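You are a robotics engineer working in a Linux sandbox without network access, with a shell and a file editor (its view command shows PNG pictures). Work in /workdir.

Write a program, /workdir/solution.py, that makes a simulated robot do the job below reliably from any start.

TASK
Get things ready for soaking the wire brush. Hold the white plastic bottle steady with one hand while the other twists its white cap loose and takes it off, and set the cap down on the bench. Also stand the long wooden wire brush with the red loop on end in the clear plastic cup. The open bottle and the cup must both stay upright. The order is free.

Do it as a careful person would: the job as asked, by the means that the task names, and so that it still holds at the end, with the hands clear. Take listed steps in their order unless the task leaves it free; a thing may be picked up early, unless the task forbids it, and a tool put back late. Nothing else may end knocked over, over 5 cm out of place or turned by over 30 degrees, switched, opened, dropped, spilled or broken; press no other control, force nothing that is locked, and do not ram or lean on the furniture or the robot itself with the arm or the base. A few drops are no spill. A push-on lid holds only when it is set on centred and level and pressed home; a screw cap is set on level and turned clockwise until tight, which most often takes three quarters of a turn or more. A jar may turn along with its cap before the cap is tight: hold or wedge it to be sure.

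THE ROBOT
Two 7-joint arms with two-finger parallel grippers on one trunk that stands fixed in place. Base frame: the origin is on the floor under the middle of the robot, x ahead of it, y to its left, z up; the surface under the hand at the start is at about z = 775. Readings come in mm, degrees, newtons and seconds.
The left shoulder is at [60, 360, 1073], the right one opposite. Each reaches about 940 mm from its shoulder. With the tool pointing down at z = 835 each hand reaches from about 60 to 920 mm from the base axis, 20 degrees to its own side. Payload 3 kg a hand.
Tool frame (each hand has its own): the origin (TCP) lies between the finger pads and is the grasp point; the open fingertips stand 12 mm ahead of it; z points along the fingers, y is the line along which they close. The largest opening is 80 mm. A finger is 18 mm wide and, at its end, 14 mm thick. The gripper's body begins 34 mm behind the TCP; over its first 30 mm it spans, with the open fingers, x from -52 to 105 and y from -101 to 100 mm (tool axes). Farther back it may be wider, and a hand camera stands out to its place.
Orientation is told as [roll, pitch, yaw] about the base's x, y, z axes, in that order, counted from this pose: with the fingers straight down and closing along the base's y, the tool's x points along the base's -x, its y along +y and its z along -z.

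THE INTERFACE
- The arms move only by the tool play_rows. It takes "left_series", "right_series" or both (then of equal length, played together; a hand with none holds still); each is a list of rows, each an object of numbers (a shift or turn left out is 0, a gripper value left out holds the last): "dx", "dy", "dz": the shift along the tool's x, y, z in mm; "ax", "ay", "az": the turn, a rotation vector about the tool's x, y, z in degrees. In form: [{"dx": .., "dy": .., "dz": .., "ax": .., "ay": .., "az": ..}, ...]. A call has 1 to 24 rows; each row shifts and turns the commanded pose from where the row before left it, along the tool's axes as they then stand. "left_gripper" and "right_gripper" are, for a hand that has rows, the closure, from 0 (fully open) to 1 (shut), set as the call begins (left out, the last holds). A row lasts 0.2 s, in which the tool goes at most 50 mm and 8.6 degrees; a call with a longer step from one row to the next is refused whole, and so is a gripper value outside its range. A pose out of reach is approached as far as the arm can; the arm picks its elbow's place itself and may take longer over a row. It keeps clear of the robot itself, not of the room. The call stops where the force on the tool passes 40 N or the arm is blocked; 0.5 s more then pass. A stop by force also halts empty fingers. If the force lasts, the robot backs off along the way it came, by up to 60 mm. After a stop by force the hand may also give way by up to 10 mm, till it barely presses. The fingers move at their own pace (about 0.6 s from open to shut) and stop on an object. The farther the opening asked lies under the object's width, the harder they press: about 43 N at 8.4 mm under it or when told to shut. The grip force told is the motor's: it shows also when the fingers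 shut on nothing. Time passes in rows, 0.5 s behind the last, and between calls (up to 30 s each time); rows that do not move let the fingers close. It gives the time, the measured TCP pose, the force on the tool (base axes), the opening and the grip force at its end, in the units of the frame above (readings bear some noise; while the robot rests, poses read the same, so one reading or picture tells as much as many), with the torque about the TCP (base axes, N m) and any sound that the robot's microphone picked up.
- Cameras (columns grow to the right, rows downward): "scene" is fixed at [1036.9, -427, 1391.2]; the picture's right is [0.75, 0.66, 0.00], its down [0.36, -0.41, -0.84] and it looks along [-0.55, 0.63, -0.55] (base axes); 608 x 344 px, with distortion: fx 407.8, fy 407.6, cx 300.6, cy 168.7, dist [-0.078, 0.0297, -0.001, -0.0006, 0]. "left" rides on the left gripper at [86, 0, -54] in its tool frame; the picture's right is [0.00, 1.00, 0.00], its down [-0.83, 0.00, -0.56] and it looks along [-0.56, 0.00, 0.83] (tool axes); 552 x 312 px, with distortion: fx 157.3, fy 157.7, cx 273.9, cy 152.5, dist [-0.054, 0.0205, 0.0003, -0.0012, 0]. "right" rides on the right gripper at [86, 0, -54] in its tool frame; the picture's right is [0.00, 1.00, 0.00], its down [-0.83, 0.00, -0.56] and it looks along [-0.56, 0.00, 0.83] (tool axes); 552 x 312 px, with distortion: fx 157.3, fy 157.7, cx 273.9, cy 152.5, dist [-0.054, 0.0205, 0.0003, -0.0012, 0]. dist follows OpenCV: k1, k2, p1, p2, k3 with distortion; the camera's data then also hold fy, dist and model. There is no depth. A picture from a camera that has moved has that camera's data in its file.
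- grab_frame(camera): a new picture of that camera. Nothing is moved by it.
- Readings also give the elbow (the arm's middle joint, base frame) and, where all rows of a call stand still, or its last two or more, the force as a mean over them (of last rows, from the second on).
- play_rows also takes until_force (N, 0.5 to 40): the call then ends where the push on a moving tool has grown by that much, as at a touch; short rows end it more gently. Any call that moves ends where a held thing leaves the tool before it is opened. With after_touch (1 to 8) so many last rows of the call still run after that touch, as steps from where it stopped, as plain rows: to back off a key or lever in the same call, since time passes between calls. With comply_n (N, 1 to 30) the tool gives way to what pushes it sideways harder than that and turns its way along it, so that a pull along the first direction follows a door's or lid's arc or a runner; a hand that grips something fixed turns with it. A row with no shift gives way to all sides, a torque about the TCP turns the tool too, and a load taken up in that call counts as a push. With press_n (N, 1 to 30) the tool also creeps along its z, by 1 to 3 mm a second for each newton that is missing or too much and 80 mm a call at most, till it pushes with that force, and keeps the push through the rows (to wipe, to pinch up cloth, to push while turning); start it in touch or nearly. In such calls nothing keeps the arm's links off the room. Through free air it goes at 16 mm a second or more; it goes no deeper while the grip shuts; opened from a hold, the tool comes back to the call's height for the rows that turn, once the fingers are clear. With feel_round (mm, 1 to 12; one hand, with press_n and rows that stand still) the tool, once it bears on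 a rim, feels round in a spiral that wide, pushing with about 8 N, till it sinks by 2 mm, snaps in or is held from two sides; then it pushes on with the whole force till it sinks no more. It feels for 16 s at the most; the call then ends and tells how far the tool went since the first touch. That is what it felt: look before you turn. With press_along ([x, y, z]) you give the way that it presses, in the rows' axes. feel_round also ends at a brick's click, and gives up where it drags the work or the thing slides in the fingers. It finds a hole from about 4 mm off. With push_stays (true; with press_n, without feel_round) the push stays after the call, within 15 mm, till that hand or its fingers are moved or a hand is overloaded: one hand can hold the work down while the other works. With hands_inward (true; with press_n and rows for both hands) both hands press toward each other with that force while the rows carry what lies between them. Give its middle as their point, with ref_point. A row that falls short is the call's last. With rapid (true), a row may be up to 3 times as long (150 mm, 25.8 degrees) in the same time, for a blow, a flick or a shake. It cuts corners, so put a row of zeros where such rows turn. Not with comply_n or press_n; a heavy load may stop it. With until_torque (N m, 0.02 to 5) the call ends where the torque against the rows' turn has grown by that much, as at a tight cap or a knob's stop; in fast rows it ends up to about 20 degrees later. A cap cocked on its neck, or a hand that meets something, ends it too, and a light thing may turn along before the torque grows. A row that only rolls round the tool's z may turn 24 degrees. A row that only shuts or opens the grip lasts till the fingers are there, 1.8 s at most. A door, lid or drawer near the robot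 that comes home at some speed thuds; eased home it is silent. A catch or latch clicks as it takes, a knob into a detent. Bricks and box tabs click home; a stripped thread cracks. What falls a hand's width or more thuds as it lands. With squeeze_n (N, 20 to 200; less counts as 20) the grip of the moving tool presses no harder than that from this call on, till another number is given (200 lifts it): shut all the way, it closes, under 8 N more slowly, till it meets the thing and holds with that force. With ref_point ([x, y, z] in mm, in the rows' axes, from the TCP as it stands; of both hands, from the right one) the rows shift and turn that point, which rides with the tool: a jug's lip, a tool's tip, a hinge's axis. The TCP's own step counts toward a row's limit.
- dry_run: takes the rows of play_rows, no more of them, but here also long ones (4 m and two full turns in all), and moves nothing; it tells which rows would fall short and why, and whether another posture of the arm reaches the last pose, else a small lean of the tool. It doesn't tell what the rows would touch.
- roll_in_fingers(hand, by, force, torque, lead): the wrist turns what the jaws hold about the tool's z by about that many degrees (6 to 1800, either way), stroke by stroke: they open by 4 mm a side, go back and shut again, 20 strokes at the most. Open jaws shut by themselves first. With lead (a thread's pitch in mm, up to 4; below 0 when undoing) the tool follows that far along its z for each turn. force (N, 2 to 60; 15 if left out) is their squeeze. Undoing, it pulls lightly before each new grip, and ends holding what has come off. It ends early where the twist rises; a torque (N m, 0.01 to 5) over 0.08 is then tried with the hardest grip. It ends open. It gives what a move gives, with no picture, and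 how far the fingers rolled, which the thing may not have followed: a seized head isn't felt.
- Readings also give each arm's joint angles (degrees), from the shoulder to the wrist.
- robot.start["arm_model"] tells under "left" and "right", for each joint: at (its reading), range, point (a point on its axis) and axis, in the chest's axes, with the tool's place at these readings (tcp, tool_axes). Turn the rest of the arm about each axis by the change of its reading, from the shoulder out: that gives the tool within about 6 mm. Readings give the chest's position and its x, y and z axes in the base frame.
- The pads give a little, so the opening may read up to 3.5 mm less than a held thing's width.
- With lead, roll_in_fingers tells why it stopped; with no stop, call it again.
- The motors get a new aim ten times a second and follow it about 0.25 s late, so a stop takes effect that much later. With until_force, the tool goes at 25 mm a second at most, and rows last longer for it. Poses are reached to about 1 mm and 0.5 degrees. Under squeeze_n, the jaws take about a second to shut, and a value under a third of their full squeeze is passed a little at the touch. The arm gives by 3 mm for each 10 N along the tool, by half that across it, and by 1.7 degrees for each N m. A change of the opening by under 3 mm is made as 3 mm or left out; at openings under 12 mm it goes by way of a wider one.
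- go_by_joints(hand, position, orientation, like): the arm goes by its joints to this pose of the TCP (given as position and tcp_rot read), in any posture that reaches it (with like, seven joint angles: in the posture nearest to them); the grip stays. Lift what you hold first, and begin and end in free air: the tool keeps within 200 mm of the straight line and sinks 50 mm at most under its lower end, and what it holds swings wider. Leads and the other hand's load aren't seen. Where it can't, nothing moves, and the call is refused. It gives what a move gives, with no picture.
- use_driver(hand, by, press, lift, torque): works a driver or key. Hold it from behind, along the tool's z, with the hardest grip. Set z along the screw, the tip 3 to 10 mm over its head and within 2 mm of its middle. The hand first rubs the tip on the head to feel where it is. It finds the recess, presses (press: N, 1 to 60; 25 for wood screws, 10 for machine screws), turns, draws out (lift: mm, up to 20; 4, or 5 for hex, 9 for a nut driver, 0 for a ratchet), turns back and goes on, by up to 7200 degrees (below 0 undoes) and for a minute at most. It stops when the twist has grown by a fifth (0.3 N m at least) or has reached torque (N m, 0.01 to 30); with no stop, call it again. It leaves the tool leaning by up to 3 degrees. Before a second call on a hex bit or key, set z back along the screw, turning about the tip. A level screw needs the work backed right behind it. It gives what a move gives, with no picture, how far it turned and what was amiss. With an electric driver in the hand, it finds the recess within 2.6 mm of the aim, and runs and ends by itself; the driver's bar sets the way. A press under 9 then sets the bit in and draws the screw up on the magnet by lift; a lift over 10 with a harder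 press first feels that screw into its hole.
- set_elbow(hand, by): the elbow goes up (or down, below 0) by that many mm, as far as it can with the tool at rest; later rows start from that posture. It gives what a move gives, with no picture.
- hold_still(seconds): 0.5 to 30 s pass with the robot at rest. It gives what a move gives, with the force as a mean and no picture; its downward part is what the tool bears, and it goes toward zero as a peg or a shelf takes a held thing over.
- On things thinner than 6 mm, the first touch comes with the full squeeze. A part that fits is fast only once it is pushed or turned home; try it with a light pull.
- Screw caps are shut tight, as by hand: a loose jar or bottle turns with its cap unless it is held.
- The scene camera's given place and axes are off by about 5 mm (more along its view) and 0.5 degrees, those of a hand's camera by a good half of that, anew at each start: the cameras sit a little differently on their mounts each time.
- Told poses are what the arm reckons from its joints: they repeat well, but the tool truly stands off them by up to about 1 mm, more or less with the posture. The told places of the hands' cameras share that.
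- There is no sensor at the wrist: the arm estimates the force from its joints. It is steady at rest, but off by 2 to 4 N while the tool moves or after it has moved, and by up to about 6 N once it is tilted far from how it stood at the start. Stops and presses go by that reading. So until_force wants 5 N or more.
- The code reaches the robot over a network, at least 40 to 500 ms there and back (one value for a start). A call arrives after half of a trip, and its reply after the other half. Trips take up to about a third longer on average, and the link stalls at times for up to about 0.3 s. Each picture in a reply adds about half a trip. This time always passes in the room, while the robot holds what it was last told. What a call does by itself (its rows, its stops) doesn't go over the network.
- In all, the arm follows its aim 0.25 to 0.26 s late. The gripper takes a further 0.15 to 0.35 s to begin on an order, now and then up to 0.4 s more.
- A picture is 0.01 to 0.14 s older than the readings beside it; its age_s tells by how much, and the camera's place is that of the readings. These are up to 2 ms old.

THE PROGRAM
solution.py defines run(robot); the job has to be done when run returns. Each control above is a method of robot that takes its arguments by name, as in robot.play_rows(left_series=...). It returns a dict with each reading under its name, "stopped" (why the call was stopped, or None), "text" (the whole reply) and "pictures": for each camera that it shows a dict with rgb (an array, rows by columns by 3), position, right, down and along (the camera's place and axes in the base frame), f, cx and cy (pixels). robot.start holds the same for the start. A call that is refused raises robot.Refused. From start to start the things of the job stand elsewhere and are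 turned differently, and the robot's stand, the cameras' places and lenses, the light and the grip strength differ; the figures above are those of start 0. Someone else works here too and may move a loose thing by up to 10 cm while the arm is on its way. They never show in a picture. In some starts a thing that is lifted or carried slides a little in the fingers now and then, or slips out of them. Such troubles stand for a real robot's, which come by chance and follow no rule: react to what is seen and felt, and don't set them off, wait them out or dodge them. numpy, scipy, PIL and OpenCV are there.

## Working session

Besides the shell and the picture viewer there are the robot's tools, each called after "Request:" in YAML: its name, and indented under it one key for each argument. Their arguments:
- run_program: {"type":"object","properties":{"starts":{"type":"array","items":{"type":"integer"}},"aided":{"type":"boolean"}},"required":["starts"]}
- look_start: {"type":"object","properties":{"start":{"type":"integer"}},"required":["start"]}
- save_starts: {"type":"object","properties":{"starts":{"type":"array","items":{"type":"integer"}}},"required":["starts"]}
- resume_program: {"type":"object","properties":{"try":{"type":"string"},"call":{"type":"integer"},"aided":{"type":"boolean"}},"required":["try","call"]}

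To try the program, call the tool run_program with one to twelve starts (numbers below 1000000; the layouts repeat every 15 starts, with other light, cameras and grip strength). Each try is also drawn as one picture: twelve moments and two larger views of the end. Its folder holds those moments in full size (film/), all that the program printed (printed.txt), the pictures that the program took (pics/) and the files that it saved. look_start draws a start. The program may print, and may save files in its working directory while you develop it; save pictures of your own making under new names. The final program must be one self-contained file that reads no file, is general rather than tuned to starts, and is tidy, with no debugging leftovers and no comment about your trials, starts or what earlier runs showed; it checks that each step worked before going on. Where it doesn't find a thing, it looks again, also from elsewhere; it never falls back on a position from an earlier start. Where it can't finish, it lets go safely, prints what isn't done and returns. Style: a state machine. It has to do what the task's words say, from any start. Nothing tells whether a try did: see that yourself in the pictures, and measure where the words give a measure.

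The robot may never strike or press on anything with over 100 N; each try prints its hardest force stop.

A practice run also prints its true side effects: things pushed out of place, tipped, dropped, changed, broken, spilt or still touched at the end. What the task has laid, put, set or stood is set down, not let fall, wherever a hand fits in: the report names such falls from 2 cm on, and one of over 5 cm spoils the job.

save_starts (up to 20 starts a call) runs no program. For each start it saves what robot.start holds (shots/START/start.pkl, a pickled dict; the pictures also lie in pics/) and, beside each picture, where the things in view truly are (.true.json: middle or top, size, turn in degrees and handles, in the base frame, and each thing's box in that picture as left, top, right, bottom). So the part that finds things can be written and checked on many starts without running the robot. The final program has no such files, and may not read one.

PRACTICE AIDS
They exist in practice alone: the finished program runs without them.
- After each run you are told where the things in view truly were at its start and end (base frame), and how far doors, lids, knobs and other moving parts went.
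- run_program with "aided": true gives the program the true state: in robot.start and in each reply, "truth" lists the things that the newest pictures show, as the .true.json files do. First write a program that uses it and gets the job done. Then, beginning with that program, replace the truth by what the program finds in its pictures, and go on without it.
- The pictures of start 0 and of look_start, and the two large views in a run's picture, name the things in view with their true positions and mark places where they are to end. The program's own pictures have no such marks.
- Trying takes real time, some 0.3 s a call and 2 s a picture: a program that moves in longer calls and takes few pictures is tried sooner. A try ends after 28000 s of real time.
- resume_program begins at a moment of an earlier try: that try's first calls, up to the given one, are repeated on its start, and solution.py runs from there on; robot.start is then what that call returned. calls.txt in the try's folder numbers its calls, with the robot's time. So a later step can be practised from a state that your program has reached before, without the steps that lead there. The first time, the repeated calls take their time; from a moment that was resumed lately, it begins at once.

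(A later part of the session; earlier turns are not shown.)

```bash
cd /workdir && sed -n 231,440p src/65_plan.py; cat src/70_hand.py
```

```text
def fingers_reach(R, opening, way):
    """How far the fingertips stand out from the TCP in a direction."""
    x, y, z = way @ R
    return 9 * abs(x) + (opening / 2 + 14) * abs(y) + max(12 * z, -8 * z)


def over_bench(pose, opening, gap):
    """A pose in the lying brush's frame, raised or lowered until the fingertips keep this gap from the bench."""
    return Pose(at_height(pose.p, gap + fingers_reach(pose.R, opening, -UP)), pose.R)


def grasp_table(alongs, skews, tilts, best_tilt=0, rolls=(0,)):
    """For each place along the lying brush and each skew, grasps in its frame with their merits."""
    return {(along, skew): [(-0.8 * abs(skew) - 0.1 * abs(along - alongs[0]) - 0.2 * abs(tilt - best_tilt) - abs(roll),
                             over_bench(grasp_at(along, tilt, flip, skew, roll), BRUSH_OPENING, 1.2))
                            for tilt, flip, roll in itertools.product(tilts, (0, 180), rolls)]
            for along, skew in itertools.product(alongs, skews)}


STANDING_GRASPS = grasp_table((LOOP_GRIP,), (0, -4, 4, -8, 8), range(-8, 27, 2), best_tilt=18)
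PASSING_GRASPS = grasp_table(BARE_STICK + HEAD, (0, -6, 6, -12, 12), range(-40, 41, 4))
DRAGGING_GRASPS = grasp_table((14, -8, 30, *HEAD, LOOP_GRIP, BUTT), (0, -8, 8), range(-42, 43, 6), rolls=(0, -7, 7))


def turned_about(pose, pivot, degrees):
    return Pose(pivot + turn("z", degrees) @ (pose.p - pivot), turn("z", degrees) @ pose.R)


def room_round_brush(scene, brush):
    return scene.clearance(place(brush, BRUSH_SHAPE), {"brush"}).min()


def grasp_routes(scene, arms, table, least):
    """Routes that bring the fingers round the lying brush, which has room to turn square between them."""
    brush, paths = scene.brush, []
    enough = min(room_round_brush(scene, brush) - 2, 8)
    for (along, skew), grasps in table.items():
        if room_round_brush(scene, turned_about(brush, place(brush, stick_point(along)), skew)) > enough:
            placed = ((merit, compose(brush, grasp)) for merit, grasp in grasps)
            paths += [(merit, [raised(grasp, LIFT), grasp]) for merit, grasp in placed]
    return find_routes(scene, arms, paths, BRUSH_OPENING, (), least)


def carry_routes(scene, arm, grip, paths, least, start=None, posture=None):
    """Yield routes that bring the held brush to these paths.

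    From a given start it is carried just over the things, turned either way round; else it is swung there high up.
    """
    scene, ways = scene.changed(brush=None), []
    if start is None:
        yield from find_routes(scene, [arm], paths, BRUSH_OPENING, (), least, HIGH_WITH_BRUSH, limit=480)
        return
    shape = np.vstack([HAND_BODY[:, :3], place(grip, BRUSH_SHAPE)])
    for merit, poses in paths:
        nearer = (yaw_of(poses[0]) - yaw_of(start) + 180) % 360 - 180
        for swing in [swing for swing in (nearer, nearer - np.copysign(360, nearer)) if abs(swing) < 300]:
            lead, unturned = [start], turned_about(poses[0], poses[0].p, -swing)
            for share in (1 / 3, 2 / 3):
                p, R = between(start, unturned, share)
                height = OVER_ALL_THINGS - (shape @ R[2]).min()
                lead.append(arm.gate(Pose(at_height(p, height), turn("z", share * swing) @ R), height))
            ways.append((merit - 0.03 * abs(swing), lead + poses))
    for route in find_routes(scene, [arm], ways, BRUSH_OPENING, (), least, posture=posture, limit=480):
        yield route._replace(lead=route.poses[1:4], poses=[route.poses[3], *route.poses[3:]],
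                             postures=[route.postures[3], *route.postures[3:]])


def stand_path(cup, grip, yaw, lean_to):
    """Poses that lower the brush, held as grip tells, into the cup, leaning, and then draw the hand back."""
    along = grip.R[:, 0]
    across = np.cross([0, 1, 0], along) / np.linalg.norm(np.cross([0, 1, 0], along))
    upright = np.c_[-UP, heading(yaw), heading(yaw - 90)] @ np.c_[along, across, np.cross(along, across)].T
    R = turn(heading(yaw + lean_to + 90), BRUSH_LEAN) @ upright
    tip = at_height(cup, BENCH + 5) - 7 * heading(yaw + lean_to)
    inside = Pose(tip - R @ place(grip, BRUSH_TIP), R)
    return [raised(inside, 170), raised(inside, 130), inside, shifted(inside, -60 * R[:, 2])]


def stand_routes(scene, arm, grip, least, *start):
    """Routes that stand the brush in the cup, by preference leaning away from a bottle that has to go home."""
    shun, paths = np.zeros(3), []
    if scene.bottle_astray():
        shun = (scene.bottle + scene.bottle_home) / 2 - scene.cup
        shun *= 20 / np.linalg.norm(shun)
    for yaw, lean_to in itertools.product(range(-180, 180, 12), range(-135, 181, 45)) if by_loop_end(grip) else ():
        merit = -0.15 * min(abs(lean_to), 180 - abs(lean_to)) - shun @ heading(yaw + lean_to)
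        paths.append((merit, stand_path(scene.cup, grip, yaw, lean_to)))
    return carry_routes(scene, arm, grip, paths, least, *start)


def lay_routes(scene, arm, grip, *start):
    """Routes that lay the carried brush on a bare part of the bench, as flat as the hand allows."""
    spots = square_grid(BENCH_MIDDLE, 300, 30)
    paths = []
    for spot, yaw in itertools.product(spots[scene.room.bare_round(spots) > 30], range(-180, 180, 30)):
        flat = Pose(spot, turn("z", yaw))
        room = min(room_round_brush(scene, flat), scene.room.bare_round(place(flat, BRUSH_SHAPE)).min())
        for slope in (0, 8, 16) * int(room > 20):
            R = flat.R @ turn("y", slope)
            down = compose(Pose(place(flat, BRUSH_TIP) - R @ BRUSH_TIP, R), inverse(grip))
            paths.append((0.3 * min(room, 70) - 2 * slope, [raised(down, LIFT), down]))
    return carry_routes(scene, arm, grip, paths, 10, *start)


def pass_plans(scene, giver, taker, grip, least, *start):
    """Yield routes on which one hand offers the brush over the bench and the other takes it by the loop end."""
    side, offers = SIDE[giver.side], []
    for x, rise, swing, slope in itertools.product((540, 620), (10, 60, 110), (60, 90, 120), (0, 20, 40)):
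        R = turn("z", side * swing) @ turn("y", slope)
        offer = compose(Pose(np.array([x, 0, OVER_ALL_THINGS + rise - R[2] @ BRUSH_TIP]), R), inverse(grip))
        back = shifted(offer, -70 * offer.R[:, 2])
        offers.append((-0.2 * rise, [offer, back, shifted(back, [0, side * 120, 0])]))
    air = scene.changed(brush=None)
    for offer in itertools.islice(carry_routes(air, giver, grip, offers, 25, *start), 12):
        brush = compose(offer.poses[-3], grip)
        other = np.vstack([giver.spheres(q, BRUSH_OPENING) for q in offer.postures[-3:]])
        grasps = [compose(brush, grasp_at(LOOP_GRIP - 5, tilt)) for tilt in (70, 90, 110)]
        paths = [(-3 * i, [shifted(grasp, -back * grasp.R[:, 2]) for back in (200, 80, 0)])
                 for i, grasp in enumerate(grasps)]
        for take in find_routes(air, [taker], paths, PASS_OPENING, (), 15, HIGH_WITH_BRUSH, other=other):
            held = compose(inverse(take.poses[-1]), brush)
            if any(stand_routes(scene, taker, held, least, *(start and (take.poses[-1], take.postures[-1])))):
                yield offer, take


def take_routes(scene, arms, least):
    """Yield routes that take the lying brush: first by the loop end, else farther along to pass it on."""
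    for table in (STANDING_GRASPS, PASSING_GRASPS):
        for route in itertools.islice(grasp_routes(scene, arms, table, least), 6):
            grip, start = compose(inverse(route.poses[-1]), scene.brush), (route.poses[1], route.postures[1])
            taker = next(arm for arm in arms if arm is not route.arm)
            if any(stand_routes(scene, route.arm, grip, max(least, 11), *start) if by_loop_end(grip)
                   else pass_plans(scene, route.arm, taker, grip, max(least, 11), *start)):
                yield route._replace(merit=route.merit + 10 * by_loop_end(grip))


def slides_freely(scene, end):
    """Whether the lying brush gets to this pose without meeting anything, and lies on bare bench there."""
    room = [room_round_brush(scene, between(scene.brush, end, share)) for share in np.linspace(0, 1, 5)]
    return min(room) > min(room[0] - 2, 8) and scene.room.bare_round(place(end, [[-40, 0, 0], [40, 0, 0]])).min() > 5


def push_table():
    """Ways to push the brush sideways, in its frame: merit, opening, outcome and (merit, poses) for the hand.

    Spread fingers round its middle steer it. Shut fingers at one end swing it about the other.
    """
    table = []
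    for along, edge, opening in ((25, 10, 48), (2, -4, 48), (-84, 7, 0), (-84, -19, 0), (-60, 7, 0), (-60, -18, 0),
                                 (-38, -5, 0), (38, 9, 0), (78, 4, 0), (78, -22, 0)):
        spot, push, touches = np.array([along, edge, 0.0]), np.array([0.0, -np.sign(edge), 0.0]), []
        for yaw, tilt, roll in itertools.product((90, -90) if opening else range(0, 360, 15), range(-30, 31, 10),
                                                 (0,) if opening else (0, -10, 10, -20, 20)):
            R = turn("z", yaw) @ turn("y", -tilt) @ turn("x", roll) @ DOWN
            touch = over_bench(Pose(spot - fingers_reach(R, opening, push) * push, R), opening, 3.0)
            touches.append((-0.2 * (abs(tilt) + abs(roll)), shifted(touch, -7 * push), touch))
        rates = (0, -0.25, 0.25, -0.5, 0.5) if opening else (np.degrees(-np.sign(edge * along) / (abs(along) + 68)),)
        for way, rate in itertools.product((30, 50, 70, 95), rates):
            outcome = shifted(turned_about(IDENTITY, spot, way * rate), way * push)
            table.append((-way * (0.1 + 0.2 * abs(rate)), opening, outcome, touches))
    return table


PUSHES = push_table()


def push_routes(scene, arms, least, routes_in):
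    """Yield routes on which the fingertips push the brush to where routes_in(scene, arms, least) finds a way on."""
    brush, found = scene.brush, []
    for merit, opening, outcome, touches in PUSHES:
        pushed = compose(brush, outcome)
        if not slides_freely(scene, pushed):
            continue
        paths = [(worth, [compose(brush, raised(begin, LIFT)), compose(brush, begin), compose(pushed, touch)])
                 for worth, begin, touch in touches]
        for route in itertools.islice(find_routes(scene, arms, paths, opening, (), 0.7 * least), 1):
            for take in itertools.islice(routes_in(scene.changed(brush=pushed), arms, least + 3), 1):
                found.append(route._replace(merit=merit + route.merit + take.merit))
    yield from sorted(found, key=lambda route: -route.merit)


def pinch_routes(scene, arms, least):
    return grasp_routes(scene, arms, DRAGGING_GRASPS, least)


def drag_routes(scene, arms, least):
    """Yield routes that pinch the brush anywhere and slide it to where it can be taken, the shortest first."""
    brush, pinches = scene.brush, list(itertools.islice(pinch_routes(scene, arms, least), 12))
    moves = itertools.product(square_grid(0, 120, 30), range(-60, 61, 15)) if pinches else ()
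    for shift, swing in sorted(moves, key=lambda move: np.hypot(np.linalg.norm(move[0]), 1.5 * move[1])):
        dragged = shifted(turned_about(brush, brush.p, swing), shift)
        if slides_freely(scene, dragged):
            motion = compose(dragged, inverse(brush))
            paths = [(merit, [over, pinch, compose(motion, pinch), compose(motion, over)])
                     for _, _, (_, over, pinch), _, merit, _ in pinches]
            for route in itertools.islice(find_routes(scene, arms, paths, BRUSH_OPENING, (), least), 1):
                if any(take_routes(scene.changed(brush=dragged), arms, least + 5)):
                    yield route


def brush_routes(scene, arms, least):
    """Routes that take the brush, or that shift it so that it can be taken."""
    return itertools.chain(take_routes(scene, arms, least), push_routes(scene, arms, least, take_routes),
                           drag_routes(scene, arms, least))

# ---------------------------------------------------------------- moving a hand

WIDTHS = {"bottle": (66, 78), "bottle's top": (22, 38), "cap": (26, 38),
          "brush": (7, 36), "brush with its loop": (24.8, 30)}


class Setback(Exception):
    """A step did not come out as meant."""


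class Link:
    """The robot's controls and its newest readings."""

    def __init__(self, robot):
        self.robot, self.reading = robot, robot.start

    def call(self, control, tries=1, **arguments):
        try:
            reply = getattr(self.robot, control)(**arguments)
        except self.robot.Refused as refusal:
            if tries > 1:
                return self.call(control, tries - 1, **arguments)
            raise Setback(f"{control} was refused: {refusal}") from None
        if "left_position" in reply:
            self.reading = reply
        return reply


def rows_between(start, goal, step, spin):
    """Equal rows from one tool pose to another, of at most step mm and spin degrees."""
    swing = Rotation.from_matrix(start.R.T @ goal.R).as_rotvec(degrees=True)
    count = int(np.ceil(max(np.linalg.norm(goal.p - start.p) / step, np.linalg.norm(swing) / spin, 1)))
    shifts = [between(start, goal, i / count).R.T @ (goal.p - start.p) for i in range(count)]
    return [dict(zip(("dx", "dy", "dz", "ax", "ay", "az"), (np.r_[shift, swing] / count).tolist()))
            for shift in shifts]


def rows_along(poses, step, spin):
    return [row for start, goal in zip(poses, poses[1:]) for row in rows_between(start, goal, step, spin)]


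class Hand:
    """One arm with its gripper and camera. It remembers the way by which it came in from above.

    load names the thing that it carries, and grip is the pose of a carried brush in the tool frame.
    """

    REST_POSTURE = (0, 0, 0, 125, 0, 60, 0)
    GUARD = 12.0

    def __init__(self, link, side):
        self.link, self.side = link, side
        self.arm = Arm(link.robot.start, side)
        self.rest = Pose(np.array([400.0, SIDE[side] * 480.0, HIGH_WITH_BRUSH]), DOWN)
        self.mount_error = np.zeros(3)
        self.opening = self.gap
        self.way_out = []
        self.load = self.grip = None

    def read(self, name):
        return np.array(self.link.reading[f"{self.side}_{name}"], float)

    @property
    def pose(self):
        return Pose(self.read("position"), Rotation.from_euler("xyz", self.read("tcp_rot"), True).as_matrix() @ DOWN)

    @property
    def gap(self):
        return float(self.read("finger_gap"))

    @property
    def posture(self):
        return self.read("joint angles")

    @property
    def spheres(self):
        return self.arm.spheres(self.posture, self.gap)

    @property
    def parked(self):
        return self.is_at(self.rest, 8)

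    def lowest_at(self, pose):
        """The height of the lowest point of the hand, or of a brush in it, at a pose."""
        points = [HAND_BODY[:, :3], hand_fingers(self.gap)[:, :3]]
        if self.load == "brush":
            points.append(place(self.grip, BRUSH_SHAPE))
        return place(pose, np.vstack(points))[:, 2].min()

    def look(self):
        picture = self.link.call("grab_frame", camera=self.side)["pictures"][self.side]
        return View(picture, self.pose, self.gap, self.mount_error)

    def play(self, rows, **options):
        """Play rows, and tell why they were stopped, if they were."""
        for first in range(0, len(rows), 24):
            series = {f"{self.side}_series": rows[first:first + 24]}
            stopped = self.link.call("play_rows", **series, **options)["stopped"]
            if stopped:
                return stopped
        return None

    def is_at(self, goal, within=4.0):
        return np.linalg.norm(self.pose.p - goal.p) < within and angle_between(self.pose.R, goal.R) < within / 2

    def move(self, goal, step=25.0, gently=False, via=()):
        """Go straight to a pose, or by way of others; gently, the hand is slow and stops at a touch."""
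        options = {"until_force": self.GUARD} if gently else {}
        for poses in ([*via, goal], [goal]):
            stopped = self.play(rows_along([self.pose, *poses], step, step / 3.5) + [{}], **options)
            if stopped:
                raise Setback(f"the {self.side} hand was {stopped}")
            if self.is_at(goal, 1.5):
                return
        if not self.is_at(goal):
            raise Setback(f"the {self.side} hand fell short")

    def advance(self, goal, **options):
        """Move on into the room, to come back the same way."""
        self.way_out.append(self.pose)
        self.move(goal, **options)

    def feel_to(self, goal, force=6.0):
        """Creep to a pose or to a touch before it, and tell by how much the hand stopped short."""
        self.play(rows_between(self.pose, goal, 1.5, 2.0), until_force=force)
        return float(np.linalg.norm(self.pose.p - goal.p))

    def lower_to(self, goal):
        """Lower the hand until it bears on something, and take the push off again."""
        self.feel_to(goal)
        self.move(raised(self.pose, 0.8))

    def swing_to(self, goal, posture):
        """Go by the joints, from high enough up, to a pose and a posture."""
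        height = HIGH_WITH_BRUSH if self.load == "brush" else HIGH
        if self.pose.p[2] < height - 20:
            self.move(self.arm.gate(self.pose, height))
        angles = Rotation.from_matrix(goal.R @ DOWN).as_euler("xyz", degrees=True)
        reply = self.link.call("go_by_joints", tries=3, hand=self.side, position=goal.p.tolist(),
                               orientation=angles.tolist(), like=np.array(posture, float).tolist())
        if reply["stopped"] or not self.is_at(goal, 8):
            raise Setback(f"the {self.side} hand did not come round ({reply['stopped']})")

    def enter(self, route):
        """Go to the gate of a route, by its lead or else by a swing, if it is all in reach."""
        if self.load is None:
            self.open(route.opening)
        if not route.lead:
            try:
                self.swing_to(route.poses[0], route.postures[0])
            except Setback:
                self.park()
                self.swing_to(route.poses[0], route.postures[0])
        rows = rows_along([self.pose, *route.lead, *route.poses[1:]], 1000, 90)
        verdict = self.link.call("dry_run", **{f"{self.side}_series": rows})["text"]
        if "every row is in reach" not in verdict:
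            raise Setback(f"the {self.side} hand would not reach: {verdict}")
        if route.lead:
            self.move(route.lead[-1], via=route.lead[:-1])

    def leave(self, keep=0):
        """Go back along the way in, until only so many of its poses are left."""
        while len(self.way_out) > keep:
            self.move(self.way_out.pop(), step=10.0 if self.pose.p[2] < 1000 else 25.0)

    def park(self):
        self.leave()
        if not self.parked:
            self.swing_to(self.rest, self.REST_POSTURE)

    def open(self, gap):
        """Open the fingers, or shut them on nothing; whatever they carried is let go."""
        self.opening, self.load = gap, None
        if abs(self.gap - gap) > 2:
            self.play([{}], **{f"{self.side}_gripper": 1 - gap / 80})

    def let_go(self, gap):
        """Open in stages, so that a thing that was set down settles instead of following a finger."""
        for stage in (self.gap + 4, self.gap + 10, gap):
            self.open(stage)

    def shut_on(self, name):
        self.play([{}], squeeze_n=60, **{f"{self.side}_gripper": 1.0})
        self.play([{}])
        self.expect_grip(name)

    def grips(self, name):
        narrowest, widest = WIDTHS[name]
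        return narrowest < self.gap < widest

    def expect_grip(self, name):
        if not self.grips(name):
            raise Setback(f"the {self.side} fingers are {self.gap:.0f} mm apart, so they don't hold the {name}")
```

```bash
cd /workdir && sed -n 1,290p src/80_job.py
```

```text
# ---------------------------------------------------------------- the job

class State(Enum):
    PREPARE = auto()
    SURVEY = auto()
    CHOOSE = auto()
    MOVE_BOTTLE = auto()
    HOLD_BOTTLE = auto()
    UNSCREW = auto()
    RELEASE_BOTTLE = auto()
    SET_CAP_DOWN = auto()
    TAKE_CAP = auto()
    PUSH_BRUSH = auto()
    DRAG_BRUSH = auto()
    TAKE_BRUSH = auto()
    PASS_BRUSH = auto()
    STAND_BRUSH = auto()
    LAY_BRUSH_DOWN = auto()
    RETURN_BOTTLE = auto()
    BACK_OFF = auto()
    CLEAR_HANDS = auto()
    FINISH = auto()


class Job:
    """The state machine. Each state is the method of its name and returns the next state.

    Every piece of work ends by clearing the hands and surveying the bench, whether it went well
    or not, and the next piece is chosen from what the survey shows.
    """

    # rounds of (distance to the side, height, distances ahead) from which each hand looks over the bench
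    LOOKOUTS = ((110, 1090, (380, 560, 740)), (10, 1130, (300, 470, 650)), (260, 1110, (340, 560, 760)))
    BRUSH_SEEN, BRUSH_SEEN_STANDING, BRUSH_SEEN_CLOSE = 0.14, 0.09, 0.35
    WATCHED_LEG = 30.0
    MOST_STROKES, THREAD_LEAD, SHORTEST_THREAD = 14, 3.0, 270.0
    QUICK_TRIES, MOST_TRIES, MOST_SETBACKS = 3, 7, 40

    def __init__(self, robot):
        link = Link(robot)
        self.hands = {side: Hand(link, side) for side in SIDE}
        self.arms = [hand.arm for hand in self.hands.values()]
        self.scene = self.chosen = self.plan = self.holder = None
        self.cap_off = self.cap_set_down = self.bottle_moved = False
        self.cap_turned = 0.0
        self.visits, self.failures = Counter(), Counter()

    def run(self):
        state, setbacks = State.PREPARE, 0
        while state is not None:
            self.visits[state] += 1
            try:
                state = getattr(self, state.name.lower())()
            except Setback as setback:
                print(f"{state.name}: {setback}")
                self.failures[self.chosen] += 1
                setbacks += 1
                if setbacks >= self.MOST_SETBACKS:
                    state = State.FINISH
                else:
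                    state = State.BACK_OFF if self.failures[self.chosen] <= self.QUICK_TRIES else State.CLEAR_HANDS

    # ---- helpers

    def other(self, hand):
        return next(each for each in self.hands.values() if each is not hand)

    def carrier(self, name):
        return next((hand for hand in self.hands.values() if hand.load == name), None)

    def bottle_shape(self):
        return OPEN_BOTTLE if self.cap_off else BOTTLE

    def look(self, hand):
        view = hand.look()
        view.hide(self.other(hand).spheres)
        return view

    def look_round(self):
        return [self.look(hand) for hand in self.hands.values()]

    def expect_in_place(self, views, needed=None):
        """Make sure that the bottle and the cup show nowhere but where they were, and that the needed one does."""
        scene = self.scene
        for thing, foot, beside in ((self.bottle_shape(), scene.bottle, scene.cup), (CUP, scene.cup, scene.bottle)):
            if foot is None:
                continue
            best, score = best_round(views, thing, scene.room.free_feet(foot, 120, beside))
            if score > max(score_near(views, thing, foot) + 0.12, thing.enough + 0.06):
                self.scene = scene.changed(**{thing.name: best})
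                raise Setback(f"the {thing.name} is {distance(best, foot):.0f} mm from where it was")
            best_there = score > 0.3 * thing.enough and distance(best, foot) < 5
            if thing.name == needed and not best_there and not shows_round(views, thing, foot):
                self.scene = scene.changed(**{thing.name: None})
                raise Setback(f"the {thing.name} isn't seen where it was")

    def creep(self, hand, goal, needed=None):
        """Go to a pose: among the things gently and in short legs, with a look after each. Give the last views."""
        start = hand.pose
        shares = np.linspace(0, 1, 2 + int(np.linalg.norm(goal.p - start.p) / self.WATCHED_LEG))[1:]
        poses = [between(start, goal, share) for share in shares]
        high = list(itertools.takewhile(lambda pose: hand.lowest_at(pose) > OVER_ALL_THINGS, poses))
        hand.way_out.append(start)
        for pose in poses[max(len(high) - 1, 0):]:
            hand.move(pose, step=20, gently=hand.lowest_at(pose) <= OVER_ALL_THINGS)
            views = self.look_round()
            self.expect_in_place(views, needed)
        return views

    def enter(self, route):
        """Bring a hand to its route's gate; give the hand, and the route with the postures that the arm will take."""
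        hand = self.hands[route.arm.side]
        hand.enter(route)
        if route.lead:
            route = next(find_routes(self.scene, [hand.arm], [(0, route.poses)], route.opening, posture=hand.posture),
                         None)
            if route is None:
                raise Setback(f"the {hand.side} arm has come to a posture that leaves it no room")
        return hand, route

    def come_near(self, route, target, needed=None):
        """Bring a hand to the first pose past its route's gate, watched by the other; give it and both views."""
        hand, route = self.enter(route)
        watcher = self.other(hand)
        shapes = [route.arm.spheres(posture, route.opening) for posture in route.postures]
        if hand.load == "brush":
            shapes[0] = np.vstack([shapes[0], as_spheres(place(compose(hand.pose, hand.grip), BRUSH_SHAPE))])
        watch = next(watch_routes(self.scene, watcher.arm, watcher.pose, watcher.posture, target, shapes), None)
        watcher.open(80)
        if watch is not None:
            watcher.advance(watch.poses[-1], step=30)
        return hand, self.creep(hand, route.poses[1], needed)

    def follow_bottle(self, views, poses):
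        """See the bottle again, and give these poses put right; a slight difference is met half way."""
        shift = refine_round(views, self.bottle_shape(), self.scene.bottle)[0] - self.scene.bottle
        shift = shift / 2 if np.linalg.norm(shift) < 5 else shift
        self.scene.bottle = self.scene.bottle + shift
        return [shifted(pose, shift) for pose in poses]

    def come_near_bottle(self):
        """Come near the bottle; give the hand and the plan's further poses put right."""
        hand, views = self.come_near(self.plan, self.scene.bottle + 90 * UP, "bottle")
        return hand, self.follow_bottle(views, self.plan.poses[2:])

    def follow_brush(self, views, poses):
        """See the lying brush again, and give these poses put right by as much as it lies off."""
        before = self.scene.brush
        brush, score = fit_brush(views, before, KNOT, (3, 3, 0, 0, 0, 2.5))
        righted = [compose(compose(brush, inverse(before)), pose) for pose in poses]
        if score < self.BRUSH_SEEN_CLOSE or distance(righted[0].p, poses[0].p) > 10:
            raise Setback("the brush isn't seen where it was")
        self.scene.brush = brush
        return righted

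    def come_over_brush(self):
        """Come down to just over the lying brush; give the hand and the plan's further poses put right."""
        hand, _ = self.come_near(self.plan, place(self.scene.brush, KNOT))
        poses = self.plan.poses[2:]
        for height in (100, 25):
            poses = self.follow_brush(self.creep(hand, raised(poses[0], height)), poses)
        return hand, poses

    def straddle_brush(self, hand, grasp):
        """Lower the open fingers round the brush, and give its pose in the tool frame."""
        hand.move(raised(grasp, 20), gently=True)
        if hand.feel_to(grasp, 8) > 4:
            raise Setback("the fingers met something above the bench")
        self.follow_brush(self.look_round(), [grasp])
        return compose(inverse(hand.pose), self.scene.brush)

    def see_brush_in(self, hand, views):
        """Measure how the brush lies in a hand, and tell by what angle that differs from the belief."""
        hand.expect_grip("brush")
        believed = compose(hand.pose, hand.grip)
        brush, score = fit_brush(views, believed, inverse(hand.grip).p, (3, 1.5, 2, 4, 9, 5))
        if score < self.BRUSH_SEEN_CLOSE:
            raise Setback(f"the brush isn't seen in the {hand.side} hand")
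        hand.grip = compose(inverse(hand.pose), brush)
        return np.degrees(np.arccos(min(brush.R[:, 0] @ believed.R[:, 0], 1)))

    # ---- looking and choosing

    def prepare(self):
        for hand in self.hands.values():
            hand.open(80)
            first = hand.look()
            hand.park()
            hand.mount_error += find_mount_error([first, hand.look()])
        return State.SURVEY

    def survey(self):
        before, views = self.scene, []
        for aside, height, aheads in self.LOOKOUTS:
            for side, hand in self.hands.items():
                hand = self.other(hand) if hand.load else hand
                hand.open(80)
                for ahead in aheads:
                    lookout = Pose(np.array([ahead, SIDE[side] * aside, height], float), DOWN)
                    hand.move(hand.arm.gate(lookout, height), step=30)
                    views.append(self.look(hand))
                hand.park()
            self.scene = self.read_bench(views)
            if not self.missing():
                break
        if before is not None and self.scene.differs_from(before):
            self.failures.clear()
        self.scene.bottle_home = before.bottle_home if self.bottle_moved else self.scene.bottle
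        return State.CHOOSE

    def read_bench(self, views):
        room = Room(views)
        scene, before = Scene(room), self.scene or Scene(room)
        scene.bottle = find_round(views, self.bottle_shape(), room.free_feet(), before.bottle)
        scene.cup = find_round(views, CUP, room.free_feet(beside=scene.bottle), before.cup)
        if self.cap_off and not self.carrier("cap"):
            scene.cap = find_round(views, CAP, room.free_feet(beside=scene.bottle))
        if not self.carrier("brush"):
            lying, score = find_brush(views, room)
            standing, rival = (None, 0) if scene.cup is None else find_brush_in(views, scene.cup)
            if rival / self.BRUSH_SEEN_STANDING > max(score / self.BRUSH_SEEN, 1):
                scene.brush_in_cup = standing
            elif score > self.BRUSH_SEEN:
                scene.brush = lying
        room.finish(scene.blocks())
        return scene

    def missing(self):
        scene = self.scene
        found = {"bottle": scene.bottle is not None, "cup": scene.cup is not None,
                 "cap": scene.cap is not None or not self.cap_off or self.carrier("cap"),
                 "brush": scene.brush is not None or scene.brush_in_cup or self.carrier("brush")}
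        return [name for name in found if not found[name]]

    def choose(self):
        """Go on with the first thing to do that has a plan; each failure moves on to the next best plan."""
        for state, plans in self.things_to_do():
            if self.visits[state] < self.MOST_TRIES:
                best = list(itertools.islice(plans, self.failures[state] + 1))
                if best:
                    self.chosen, self.plan = state, best[self.failures[state] % len(best)]
                    return state
        return State.FINISH if all(hand.parked for hand in self.hands.values()) else State.CLEAR_HANDS

    def things_to_do(self):
        """Yield the states that would bring the job on, each with its plans, the preferred first."""
        scene, arms = self.scene, self.arms
        if hand := self.carrier("cap"):
            for least in (12, 5):
                yield State.SET_CAP_DOWN, cap_routes(scene, hand.arm, hand.pose, hand.posture, least)
            return
        if hand := self.carrier("brush"):
            yield from self.things_to_do_with_brush(hand)
            return
        if scene.bottle is not None and not self.cap_off:
            yield State.HOLD_BOTTLE, hold_routes(scene, arms, 10)
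            yield State.MOVE_BOTTLE, room_making_routes(scene, arms, hold_routes)
            yield State.HOLD_BOTTLE, hold_routes(scene, arms, 4)
        if scene.cap is not None and not self.cap_set_down:
            yield State.TAKE_CAP, cap_taking_routes(scene, arms)
        if scene.brush is not None and scene.cup is not None and self.visits[State.STAND_BRUSH] < self.MOST_TRIES:
            if scene.bottle_astray() and any(brush_routes(scene.changed(bottle=scene.bottle_home), arms, 14)):
                yield State.RETURN_BOTTLE, homing_routes(scene, arms)
            yield from self.ways_to_get_brush()
        if scene.bottle_astray():
            yield State.RETURN_BOTTLE, homing_routes(scene, arms)

    def ways_to_get_brush(self):
        """With room to spare first; then after putting the cap or the bottle out of the way; then in a tight spot."""
        scene, arms = self.scene, self.arms
        for least in (14, 9, 5, 2):
            yield State.TAKE_BRUSH, take_routes(scene, arms, least)
            yield State.PUSH_BRUSH, push_routes(scene, arms, least, take_routes)
            if least < 14:
                yield State.DRAG_BRUSH, drag_routes(scene, arms, least)
                if scene.cap is not None and any(brush_routes(scene.changed(cap=None), arms, least)):
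                    yield State.TAKE_CAP, cap_taking_routes(scene, arms)
                if scene.bottle is not None and any(brush_routes(scene.changed(bottle=None), arms, least)):
                    yield State.MOVE_BOTTLE, room_making_routes(scene, arms, lambda *at: brush_routes(*at[:2], least))
        yield State.PUSH_BRUSH, push_routes(scene, arms, 5, pinch_routes)

    def things_to_do_with_brush(self, hand):
        """Carry it low from where it is; once the hand is parked and the bench surveyed, it may also be swung."""
        scene, taker, start = self.scene, self.other(hand), (hand.pose, hand.posture)
        if scene.cup is not None and self.failures[State.STAND_BRUSH] + self.failures[State.PASS_BRUSH] < 4:
            for start, least in itertools.product((start, ()) if hand.parked else (start,), (14, 10, 7)):
                yield State.STAND_BRUSH, stand_routes(scene, hand.arm, hand.grip, least, *start)
                yield State.PASS_BRUSH, pass_plans(scene, hand.arm, taker.arm, hand.grip, least, *start)
        if hand.parked:
```

```bash
cd /workdir && sed -n 291,540p src/80_job.py; cat dev/hook.py dev/replay.py dev/shots.py
```

```text
            yield State.LAY_BRUSH_DOWN, lay_routes(scene, hand.arm, hand.grip)

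    # ---- the bottle

    def move_bottle(self):
        hand, (take, put, over) = self.come_near_bottle()
        self.creep(hand, take, "bottle")
        hand.shut_on("bottle's top")
        self.bottle_moved = True
        try:
            for pose in (take, put):
                hand.move(raised(pose, 8), step=6)
                hand.expect_grip("bottle's top")
        finally:
            hand.feel_to(Pose(at_height(hand.pose.p, take.p[2] - 3), take.R), 8)
            hand.let_go(CAP_OPENING)
            hand.way_out = [Pose(at_height(hand.pose.p, over.p[2]), over.R)]
        return State.CLEAR_HANDS

    def return_bottle(self):
        return self.move_bottle()

    def hold_bottle(self):
        hand, poses = self.come_near_bottle()
        for pose in poses:
            self.creep(hand, pose, "bottle")
        self.holder = hand
        hand.shut_on("bottle")
        self.scene.bottle = at_height(hand.pose.p + (HOLD_SHORT + 2) * heading(yaw_of(hand.pose)), BENCH)
        return State.UNSCREW

    def unscrew(self):
        """Twist stroke by stroke; once the cap may be free, try after each whether it lifts off."""
        hand, held = self.other(self.holder), self.holder.pose
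        route = next(twist_routes(self.scene, self.arms, self.plan), None)
        if route is None:
            raise Setback("there is no room to twist the cap")
        hand.way_out.clear()
        hand.enter(route)
        hand.advance(route.poses[1], step=20)
        over, begin = self.follow_bottle([self.look(hand)], route.poses[1:3])
        hand.advance(begin, gently=True, via=[over])
        rise = self.THREAD_LEAD * STROKE / 360
        for stroke in range(self.MOST_STROKES):
            hand.shut_on("cap")
            self.holder.expect_grip("bottle")
            stopped = hand.play([{"az": -STROKE / 10, "dz": -rise / 10}] * 10 + [{}])
            if stopped:
                raise Setback(f"the twist was {stopped}")
            self.cap_turned += STROKE
            turned = hand.pose
            if self.cap_turned > self.SHORTEST_THREAD and hand.feel_to(raised(turned, 18), 9) < 3 and hand.grips("cap"):
                self.holder.expect_grip("bottle")
                self.cap_off, hand.load = True, "cap"
                hand.move(raised(turned, CAP_LIFT), step=10)
                hand.way_out.clear()
                return State.RELEASE_BOTTLE
            hand.open(CAP_OPENING)
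            if not self.holder.is_at(held, 2):
                self.holder.move(held, step=2)
            hand.move(raised(begin, min((stroke + 1) * rise, 3)))
        raise Setback("the cap doesn't come off")

    def release_bottle(self):
        hand = self.holder
        hand.open(80)
        hand.leave(keep=1)
        route = next(exit_routes(self.scene, hand.arm, hand.pose, hand.posture, self.other(hand).spheres), None)
        if route is None:
            raise Setback("the hand with the cap has to leave first")
        hand.move(route.poses[-1])
        hand.way_out.clear()
        self.holder = None
        hand.park()
        self.other(hand).expect_grip("cap")
        return State.CHOOSE

    def set_cap_down(self):
        hand = self.carrier("cap")
        _, over, down = self.plan.poses
        hand.move(over, step=20)
        hand.expect_grip("cap")
        self.creep(hand, raised(down, 10))
        hand.lower_to(raised(down, -10))
        hand.expect_grip("cap")
        if hand.pose.p[2] > down.p[2] + 6:
            raise Setback("the cap met something above the bench")
        hand.let_go(CAP_OPENING)
        self.cap_set_down = True
        hand.move(raised(down, 18), gently=True)
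        if not shows_round([self.look(hand)], CAP, at_height(down.p, BENCH), within=11):
            hand.shut_on("cap")
            self.cap_set_down, hand.load = False, "cap"
            raise Setback("the cap clings to the fingers")
        return State.CLEAR_HANDS

    def take_cap(self):
        """Take up a cap that is in the way, or that got to the bench without being set down."""
        hand, _ = self.come_near(self.plan, self.scene.cap)
        take = self.plan.poses[-1]
        views = self.creep(hand, raised(take, 35))
        seen = find_round(views, CAP, square_grid(self.scene.cap, 4, 4))
        if seen is None:
            raise Setback("the cap isn't seen where it was")
        hand.move(shifted(raised(take, 30), seen - self.scene.cap), gently=True)
        hand.move(shifted(take, seen - self.scene.cap), gently=True)
        hand.shut_on("cap")
        self.scene.cap, self.cap_set_down = None, False
        return self.lift(hand, "cap")

    def lift(self, hand, name):
        """Lift what a hand has gripped, once the watching hand is out of the way."""
        self.other(hand).leave()
        hand.load = name
        hand.leave(keep=1)
        hand.way_out.clear()
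        hand.expect_grip(name)
        if name == "brush" and by_loop_end(hand.grip):
            self.see_brush_in(hand, [hand.look()])
        return State.CHOOSE

    # ---- the brush

    def push_brush(self):
        hand, (begin, end) = self.come_over_brush()
        hand.move(begin, gently=True)
        hand.advance(end, gently=True)
        return State.CLEAR_HANDS

    def drag_brush(self):
        hand, (pinch, end, _) = self.come_over_brush()
        self.straddle_brush(hand, pinch)
        try:
            hand.shut_on("brush")
            hand.move(raised(end, 1.5), gently=True, via=[raised(pinch, 1.5)])
        finally:
            hand.let_go(BRUSH_OPENING)
            hand.way_out = [raised(hand.pose, LIFT)]
        return State.CLEAR_HANDS

    def take_brush(self):
        hand, (grasp,) = self.come_over_brush()
        hand.grip = self.straddle_brush(hand, grasp)
        hand.shut_on("brush with its loop" if by_loop_end(hand.grip) else "brush")
        self.scene.brush = None
        self.failures[State.STAND_BRUSH] = self.failures[State.PASS_BRUSH] = 0
        return self.lift(hand, "brush")

    def pass_brush(self):
        offer, take = self.plan
        giver, _ = self.enter(offer)
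        taker = self.other(giver)
        _, offered, *way_back = offer.poses
        grasp = compose(inverse(compose(offered, giver.grip)), take.poses[-1])
        giver.move(offered)
        taker.enter(take)
        taker.advance(take.poses[1])
        views, goal = [giver.look()], take.poses[-1]
        for back in (90, 50):
            taker.advance(shifted(goal, -back * goal.R[:, 2]), step=15)
            views.append(taker.look())
            self.see_brush_in(giver, views)
            goal = compose(compose(giver.pose, giver.grip), grasp)
            if angle_between(goal.R, take.poses[-1].R) > 20:
                raise Setback("the brush has turned in the fingers")
        taker.move(shifted(goal, -50 * goal.R[:, 2]), step=10)
        taker.advance(goal, gently=True)
        taker.shut_on("brush")
        taker.load, taker.grip = "brush", inverse(grasp)
        taker.way_out, giver.way_out = [], way_back[::-1]
        giver.open(BRUSH_OPENING)
        giver.park()
        taker.expect_grip("brush")
        self.see_brush_in(taker, [taker.look()])
        return State.CHOOSE

    def stand_brush(self):
        planned = self.carrier("brush").grip
        hand, _ = self.come_near(self.plan, self.scene.cup + 60 * UP, "cup")
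        over, inside, back = self.plan.poses[2:]
        hand.advance(over, step=12)
        views = self.look_round()
        self.expect_in_place(views, "cup")
        if self.see_brush_in(hand, views) > 6:
            raise Setback("the brush has turned in the fingers")
        shift = inside.R @ (place(planned, BRUSH_TIP) - place(hand.grip, BRUSH_TIP))
        hand.move(shifted(over, shift), step=8)
        self.creep(hand, shifted(inside, shift + 18 * UP), "cup")
        hand.feel_to(shifted(inside, shift - 12 * UP))
        self.expect_in_place(self.look_round(), "cup")
        hand.expect_grip("brush")
        hand.let_go(PASS_OPENING)
        hand.way_out = [raised(back, 170)]
        hand.move(shifted(back, shift), step=4)
        return State.CLEAR_HANDS

    def lay_brush_down(self):
        hand, _ = self.come_near(self.plan, self.plan.poses[-1].p)
        down = self.plan.poses[-1]
        self.creep(hand, raised(down, 40))
        hand.lower_to(raised(down, -15))
        hand.let_go(BRUSH_OPENING)
        return State.CLEAR_HANDS

    # ---- after a piece of work

    def back_off(self):
        """After a setback with a thing in hand, draw back and choose anew without carrying it away."""
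        hand = next((hand for hand in self.hands.values() if hand.load and hand.grips(hand.load)), None)
        if hand is None or self.holder is not None:
            return State.CLEAR_HANDS
        other = self.other(hand)
        other.open(other.opening)
        other.park()
        hand.leave()
        return State.CHOOSE

    def clear_hands(self):
        """Take both hands out of the work, the one on the bottle last; what is carried stays held."""
        for hand in sorted(self.hands.values(), key=lambda hand: (hand is self.holder, hand.load is not None)):
            if hand.load is None or not hand.grips(hand.load):
                hand.open(hand.opening)
            hand.park()
        self.holder = None
        return State.SURVEY

    def finish(self):
        scene = self.scene
        done = {"the bottle is not seen upright": scene and scene.bottle is not None,
                "the bottle is not back in its place": not (scene and scene.bottle_astray()),
                "the cap is not off": self.cap_off,
                "the cap is not seen on the bench": scene and scene.cap is not None,
                "the brush is not in the cup": scene and scene.brush_in_cup}
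        left = [text for text in done if not done[text]]
        left += [f"the {hand.load} found no place to be put down" for hand in self.hands.values() if hand.load]
        print("Not done: " + "; ".join(left) if left else "Done.")


def run(robot):
    Job(robot).run()

# ---- dev only
import sys, pickle, time, warnings
warnings.simplefilter('ignore')
np.set_printoptions(suppress=True, precision=1, linewidth=200)
TRUTH = {}
_call = Link.call
_n = [0]
_state = ['']
LOG = open('log.txt', 'w')
def log(*a): print(*a, file=LOG, flush=True)
JOB = []
def _links(h):
    if not JOB or JOB[0].scene is None: return ''
    hand = JOB[0].hands[h]
    g = JOB[0].scene.clearance(hand.arm.links(hand.posture[None])[0]) - hand.arm.RADII
    return f'L{g.argmin()}={g.min():.0f}' if g.min() < 40 else ''
def _hooked(self, control, tries=1, **a):
    for t in self.robot.start.get('truth') or []: TRUTH.setdefault(t['name'], t)
    r = _call(self, control, tries, **a)
    for t in r.get('truth') or []: TRUTH[t['name']] = t
    if control == 'grab_frame':
        _n[0] += 1
        pickle.dump(dict(pic=r['pictures'][a['camera']], truth=dict(TRUTH), cam=a['camera'], state=_state[0],
                         read={k: v for k, v in self.reading.items() if k not in ('pictures', 'truth')}),
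                    open(f"shot_{_n[0]:03d}_{a['camera']}.pkl", 'wb'))
        log('   shot', _n[0], a['camera'])
    elif 'left_position' in r:
        h = a.get('hand') or ('left' if 'left_series' in a else 'right')
        log(f"   {r['clock']:.0f}s {control} {h} {np.array(r[h+'_position'])} F={np.array(r[h+'_contact_force'])} gap={r[h+'_finger_gap']} {_links(h)} {'G' if 'until_force' in a else ''} {(r['stopped'] or '')[:60]}")
    return r
Link.call = _hooked
def _wrap_state(name):
    f = getattr(Job, name)
    def g(self):
        JOB[:] = [self]; _state[0] = name; t = time.process_time()
        log('==', name)
        try: return f(self)
        except Setback as e: log('!!', e); raise
        finally:
            log('   cpu', round(time.process_time() - t, 1))
            if name == 'prepare': log('mount', [h.mount_error for h in self.hands.values()])
            if name == 'survey' and self.scene:
                s = self.scene
                log('scene', s.bottle, s.cup, s.cap, s.brush and (s.brush.p, round(direction(s.brush))), s.brush_in_cup and s.brush_in_cup.p)
                log('truth', *[TRUTH[k]['centre'] for k in ('isopropyl bottle', 'rinse cup', 'isopropyl bottle cap', 'brass brush') if k in TRUTH])
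            if name not in ('survey', 'choose', 'clear_hands', 'prepare', 'finish'): print(name, end=' ')
    setattr(Job, name, g)
for _s in State: _wrap_state(_s.name.lower())
def _wrap_fn(name, show):
    f = globals()[name]
    def g(*a, **k):
        r = f(*a, **k); log('   ', name, show(a, r)); return r
    globals()[name] = g
_br = best_round
def best_round(views, thing, feet):
    r, sc = _br(views, thing, feet)
    if r is None: return r, sc
    log('    round', thing.name, r[:2], f'{sc:.2f}', [round(float(outline_score([v], thing, square_grid(r, 5, 1), 0, 14).max()), 2) for v in views] if len(views) < 3 else '')
    return r, sc
_wrap_fn('fit_brush', lambda a, r: f"{r[0].p} score {r[1]:.2f} centre {place(r[0],[0,0,11])} truth {TRUTH.get('brass brush',{}).get('centre')} turn {Rotation.from_matrix(a[1].R.T@r[0].R).as_rotvec(degrees=True)} tipshift {place(r[0],BRUSH_TIP)-place(a[1],BRUSH_TIP)}")
_rr = refine_round
def refine_round(views, thing, foot):
    r = _rr(views, thing, foot)
    if _state[0] in ('unscrew', 'hold_bottle', 'move_bottle', 'return_bottle') and sys._getframe(1).f_code.co_name == 'follow_bottle': log('    refine', r, 'from', foot, 'truth', TRUTH.get('isopropyl bottle', {}).get('centre'))
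    return r
_enter = Hand.enter
def _e(self, route):
    log('   route', self.side, f'merit {route.merit:.0f}', [p.p for p in route.lead], [p.p for p in route.poses], 'yaw', round(yaw_of(route.poses[-1])), 'q', route.postures[-1]); _enter(self, route)
Hand.enter = _e
_shut = Hand.shut_on
def _s(self, name):
    log('   q', self.posture, name, self.grip and (inverse(self.grip).p, 'flip', int(self.grip.R[0, 0] < 0))); _shut(self, name)
Hand.shut_on = _s
def direction(b): return np.degrees(np.arctan2(b.R[1,0],b.R[0,0]))
exec(open('/workdir/dev/crop.py').read()); _sheet=sheet
exec(open('/workdir/dev/draw.py').read().split("if __na"+"me__")[0].replace("exec(open('/workdir/dev/data.py').read()); ",""))
def views_of(run,ns,ds=None):
    ds=ds or load(run); err=calib(ds); V=[]
    for n in ns:
        d=ds[n-1]; v=mk(d,err[d['cam']]); o=HANDS[d['cam']=='left']
        v.hide(ARMS[HANDS.index(o)].spheres(np.array(d['read'][o+'_joint angles']),d['read'][o+'_finger_gap'])); V.append(v)
    return V
def scene_at(run,i,cap_off=True,carried=None):
    j=Job.__new__(Job); j.cap_off=cap_off; j.scene=None; j.visits=Counter({State.TAKE_BRUSH:1}); j.brush_stood=True; j.carrier=lambda n:n==carried
    sc=j.read_bench(views_of(run,survey_shots(run)[i])); sc.bottle_home=sc.bottle; return sc
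def first(g): return next(iter(g),None)
import sys,pickle,glob,cv2,numpy as np
# shots.py out cols scale run n...
out,cols,sc,run=sys.argv[1],int(sys.argv[2]),float(sys.argv[3]),sys.argv[4]
ims=[]
for n in sys.argv[5:]:
    f=glob.glob(f'{run}/shot_{int(n):03d}_*.pkl')[0]; d=pickle.load(open(f,'rb'))
    im=cv2.resize(np.ascontiguousarray(np.asarray(d['pic']['rgb'],np.uint8)[...,::-1]),None,fx=sc,fy=sc,interpolation=cv2.INTER_CUBIC)
    cv2.putText(im,f"{n} {d['cam']} {d['state']}",(4,14),0,0.45,(0,255,255),1); ims.append(im)
while len(ims)%cols: ims.append(np.zeros_like(ims[0]))
cv2.imwrite(out,np.vstack([np.hstack(ims[i:i+cols]) for i in range(0,len(ims),cols)]))
```

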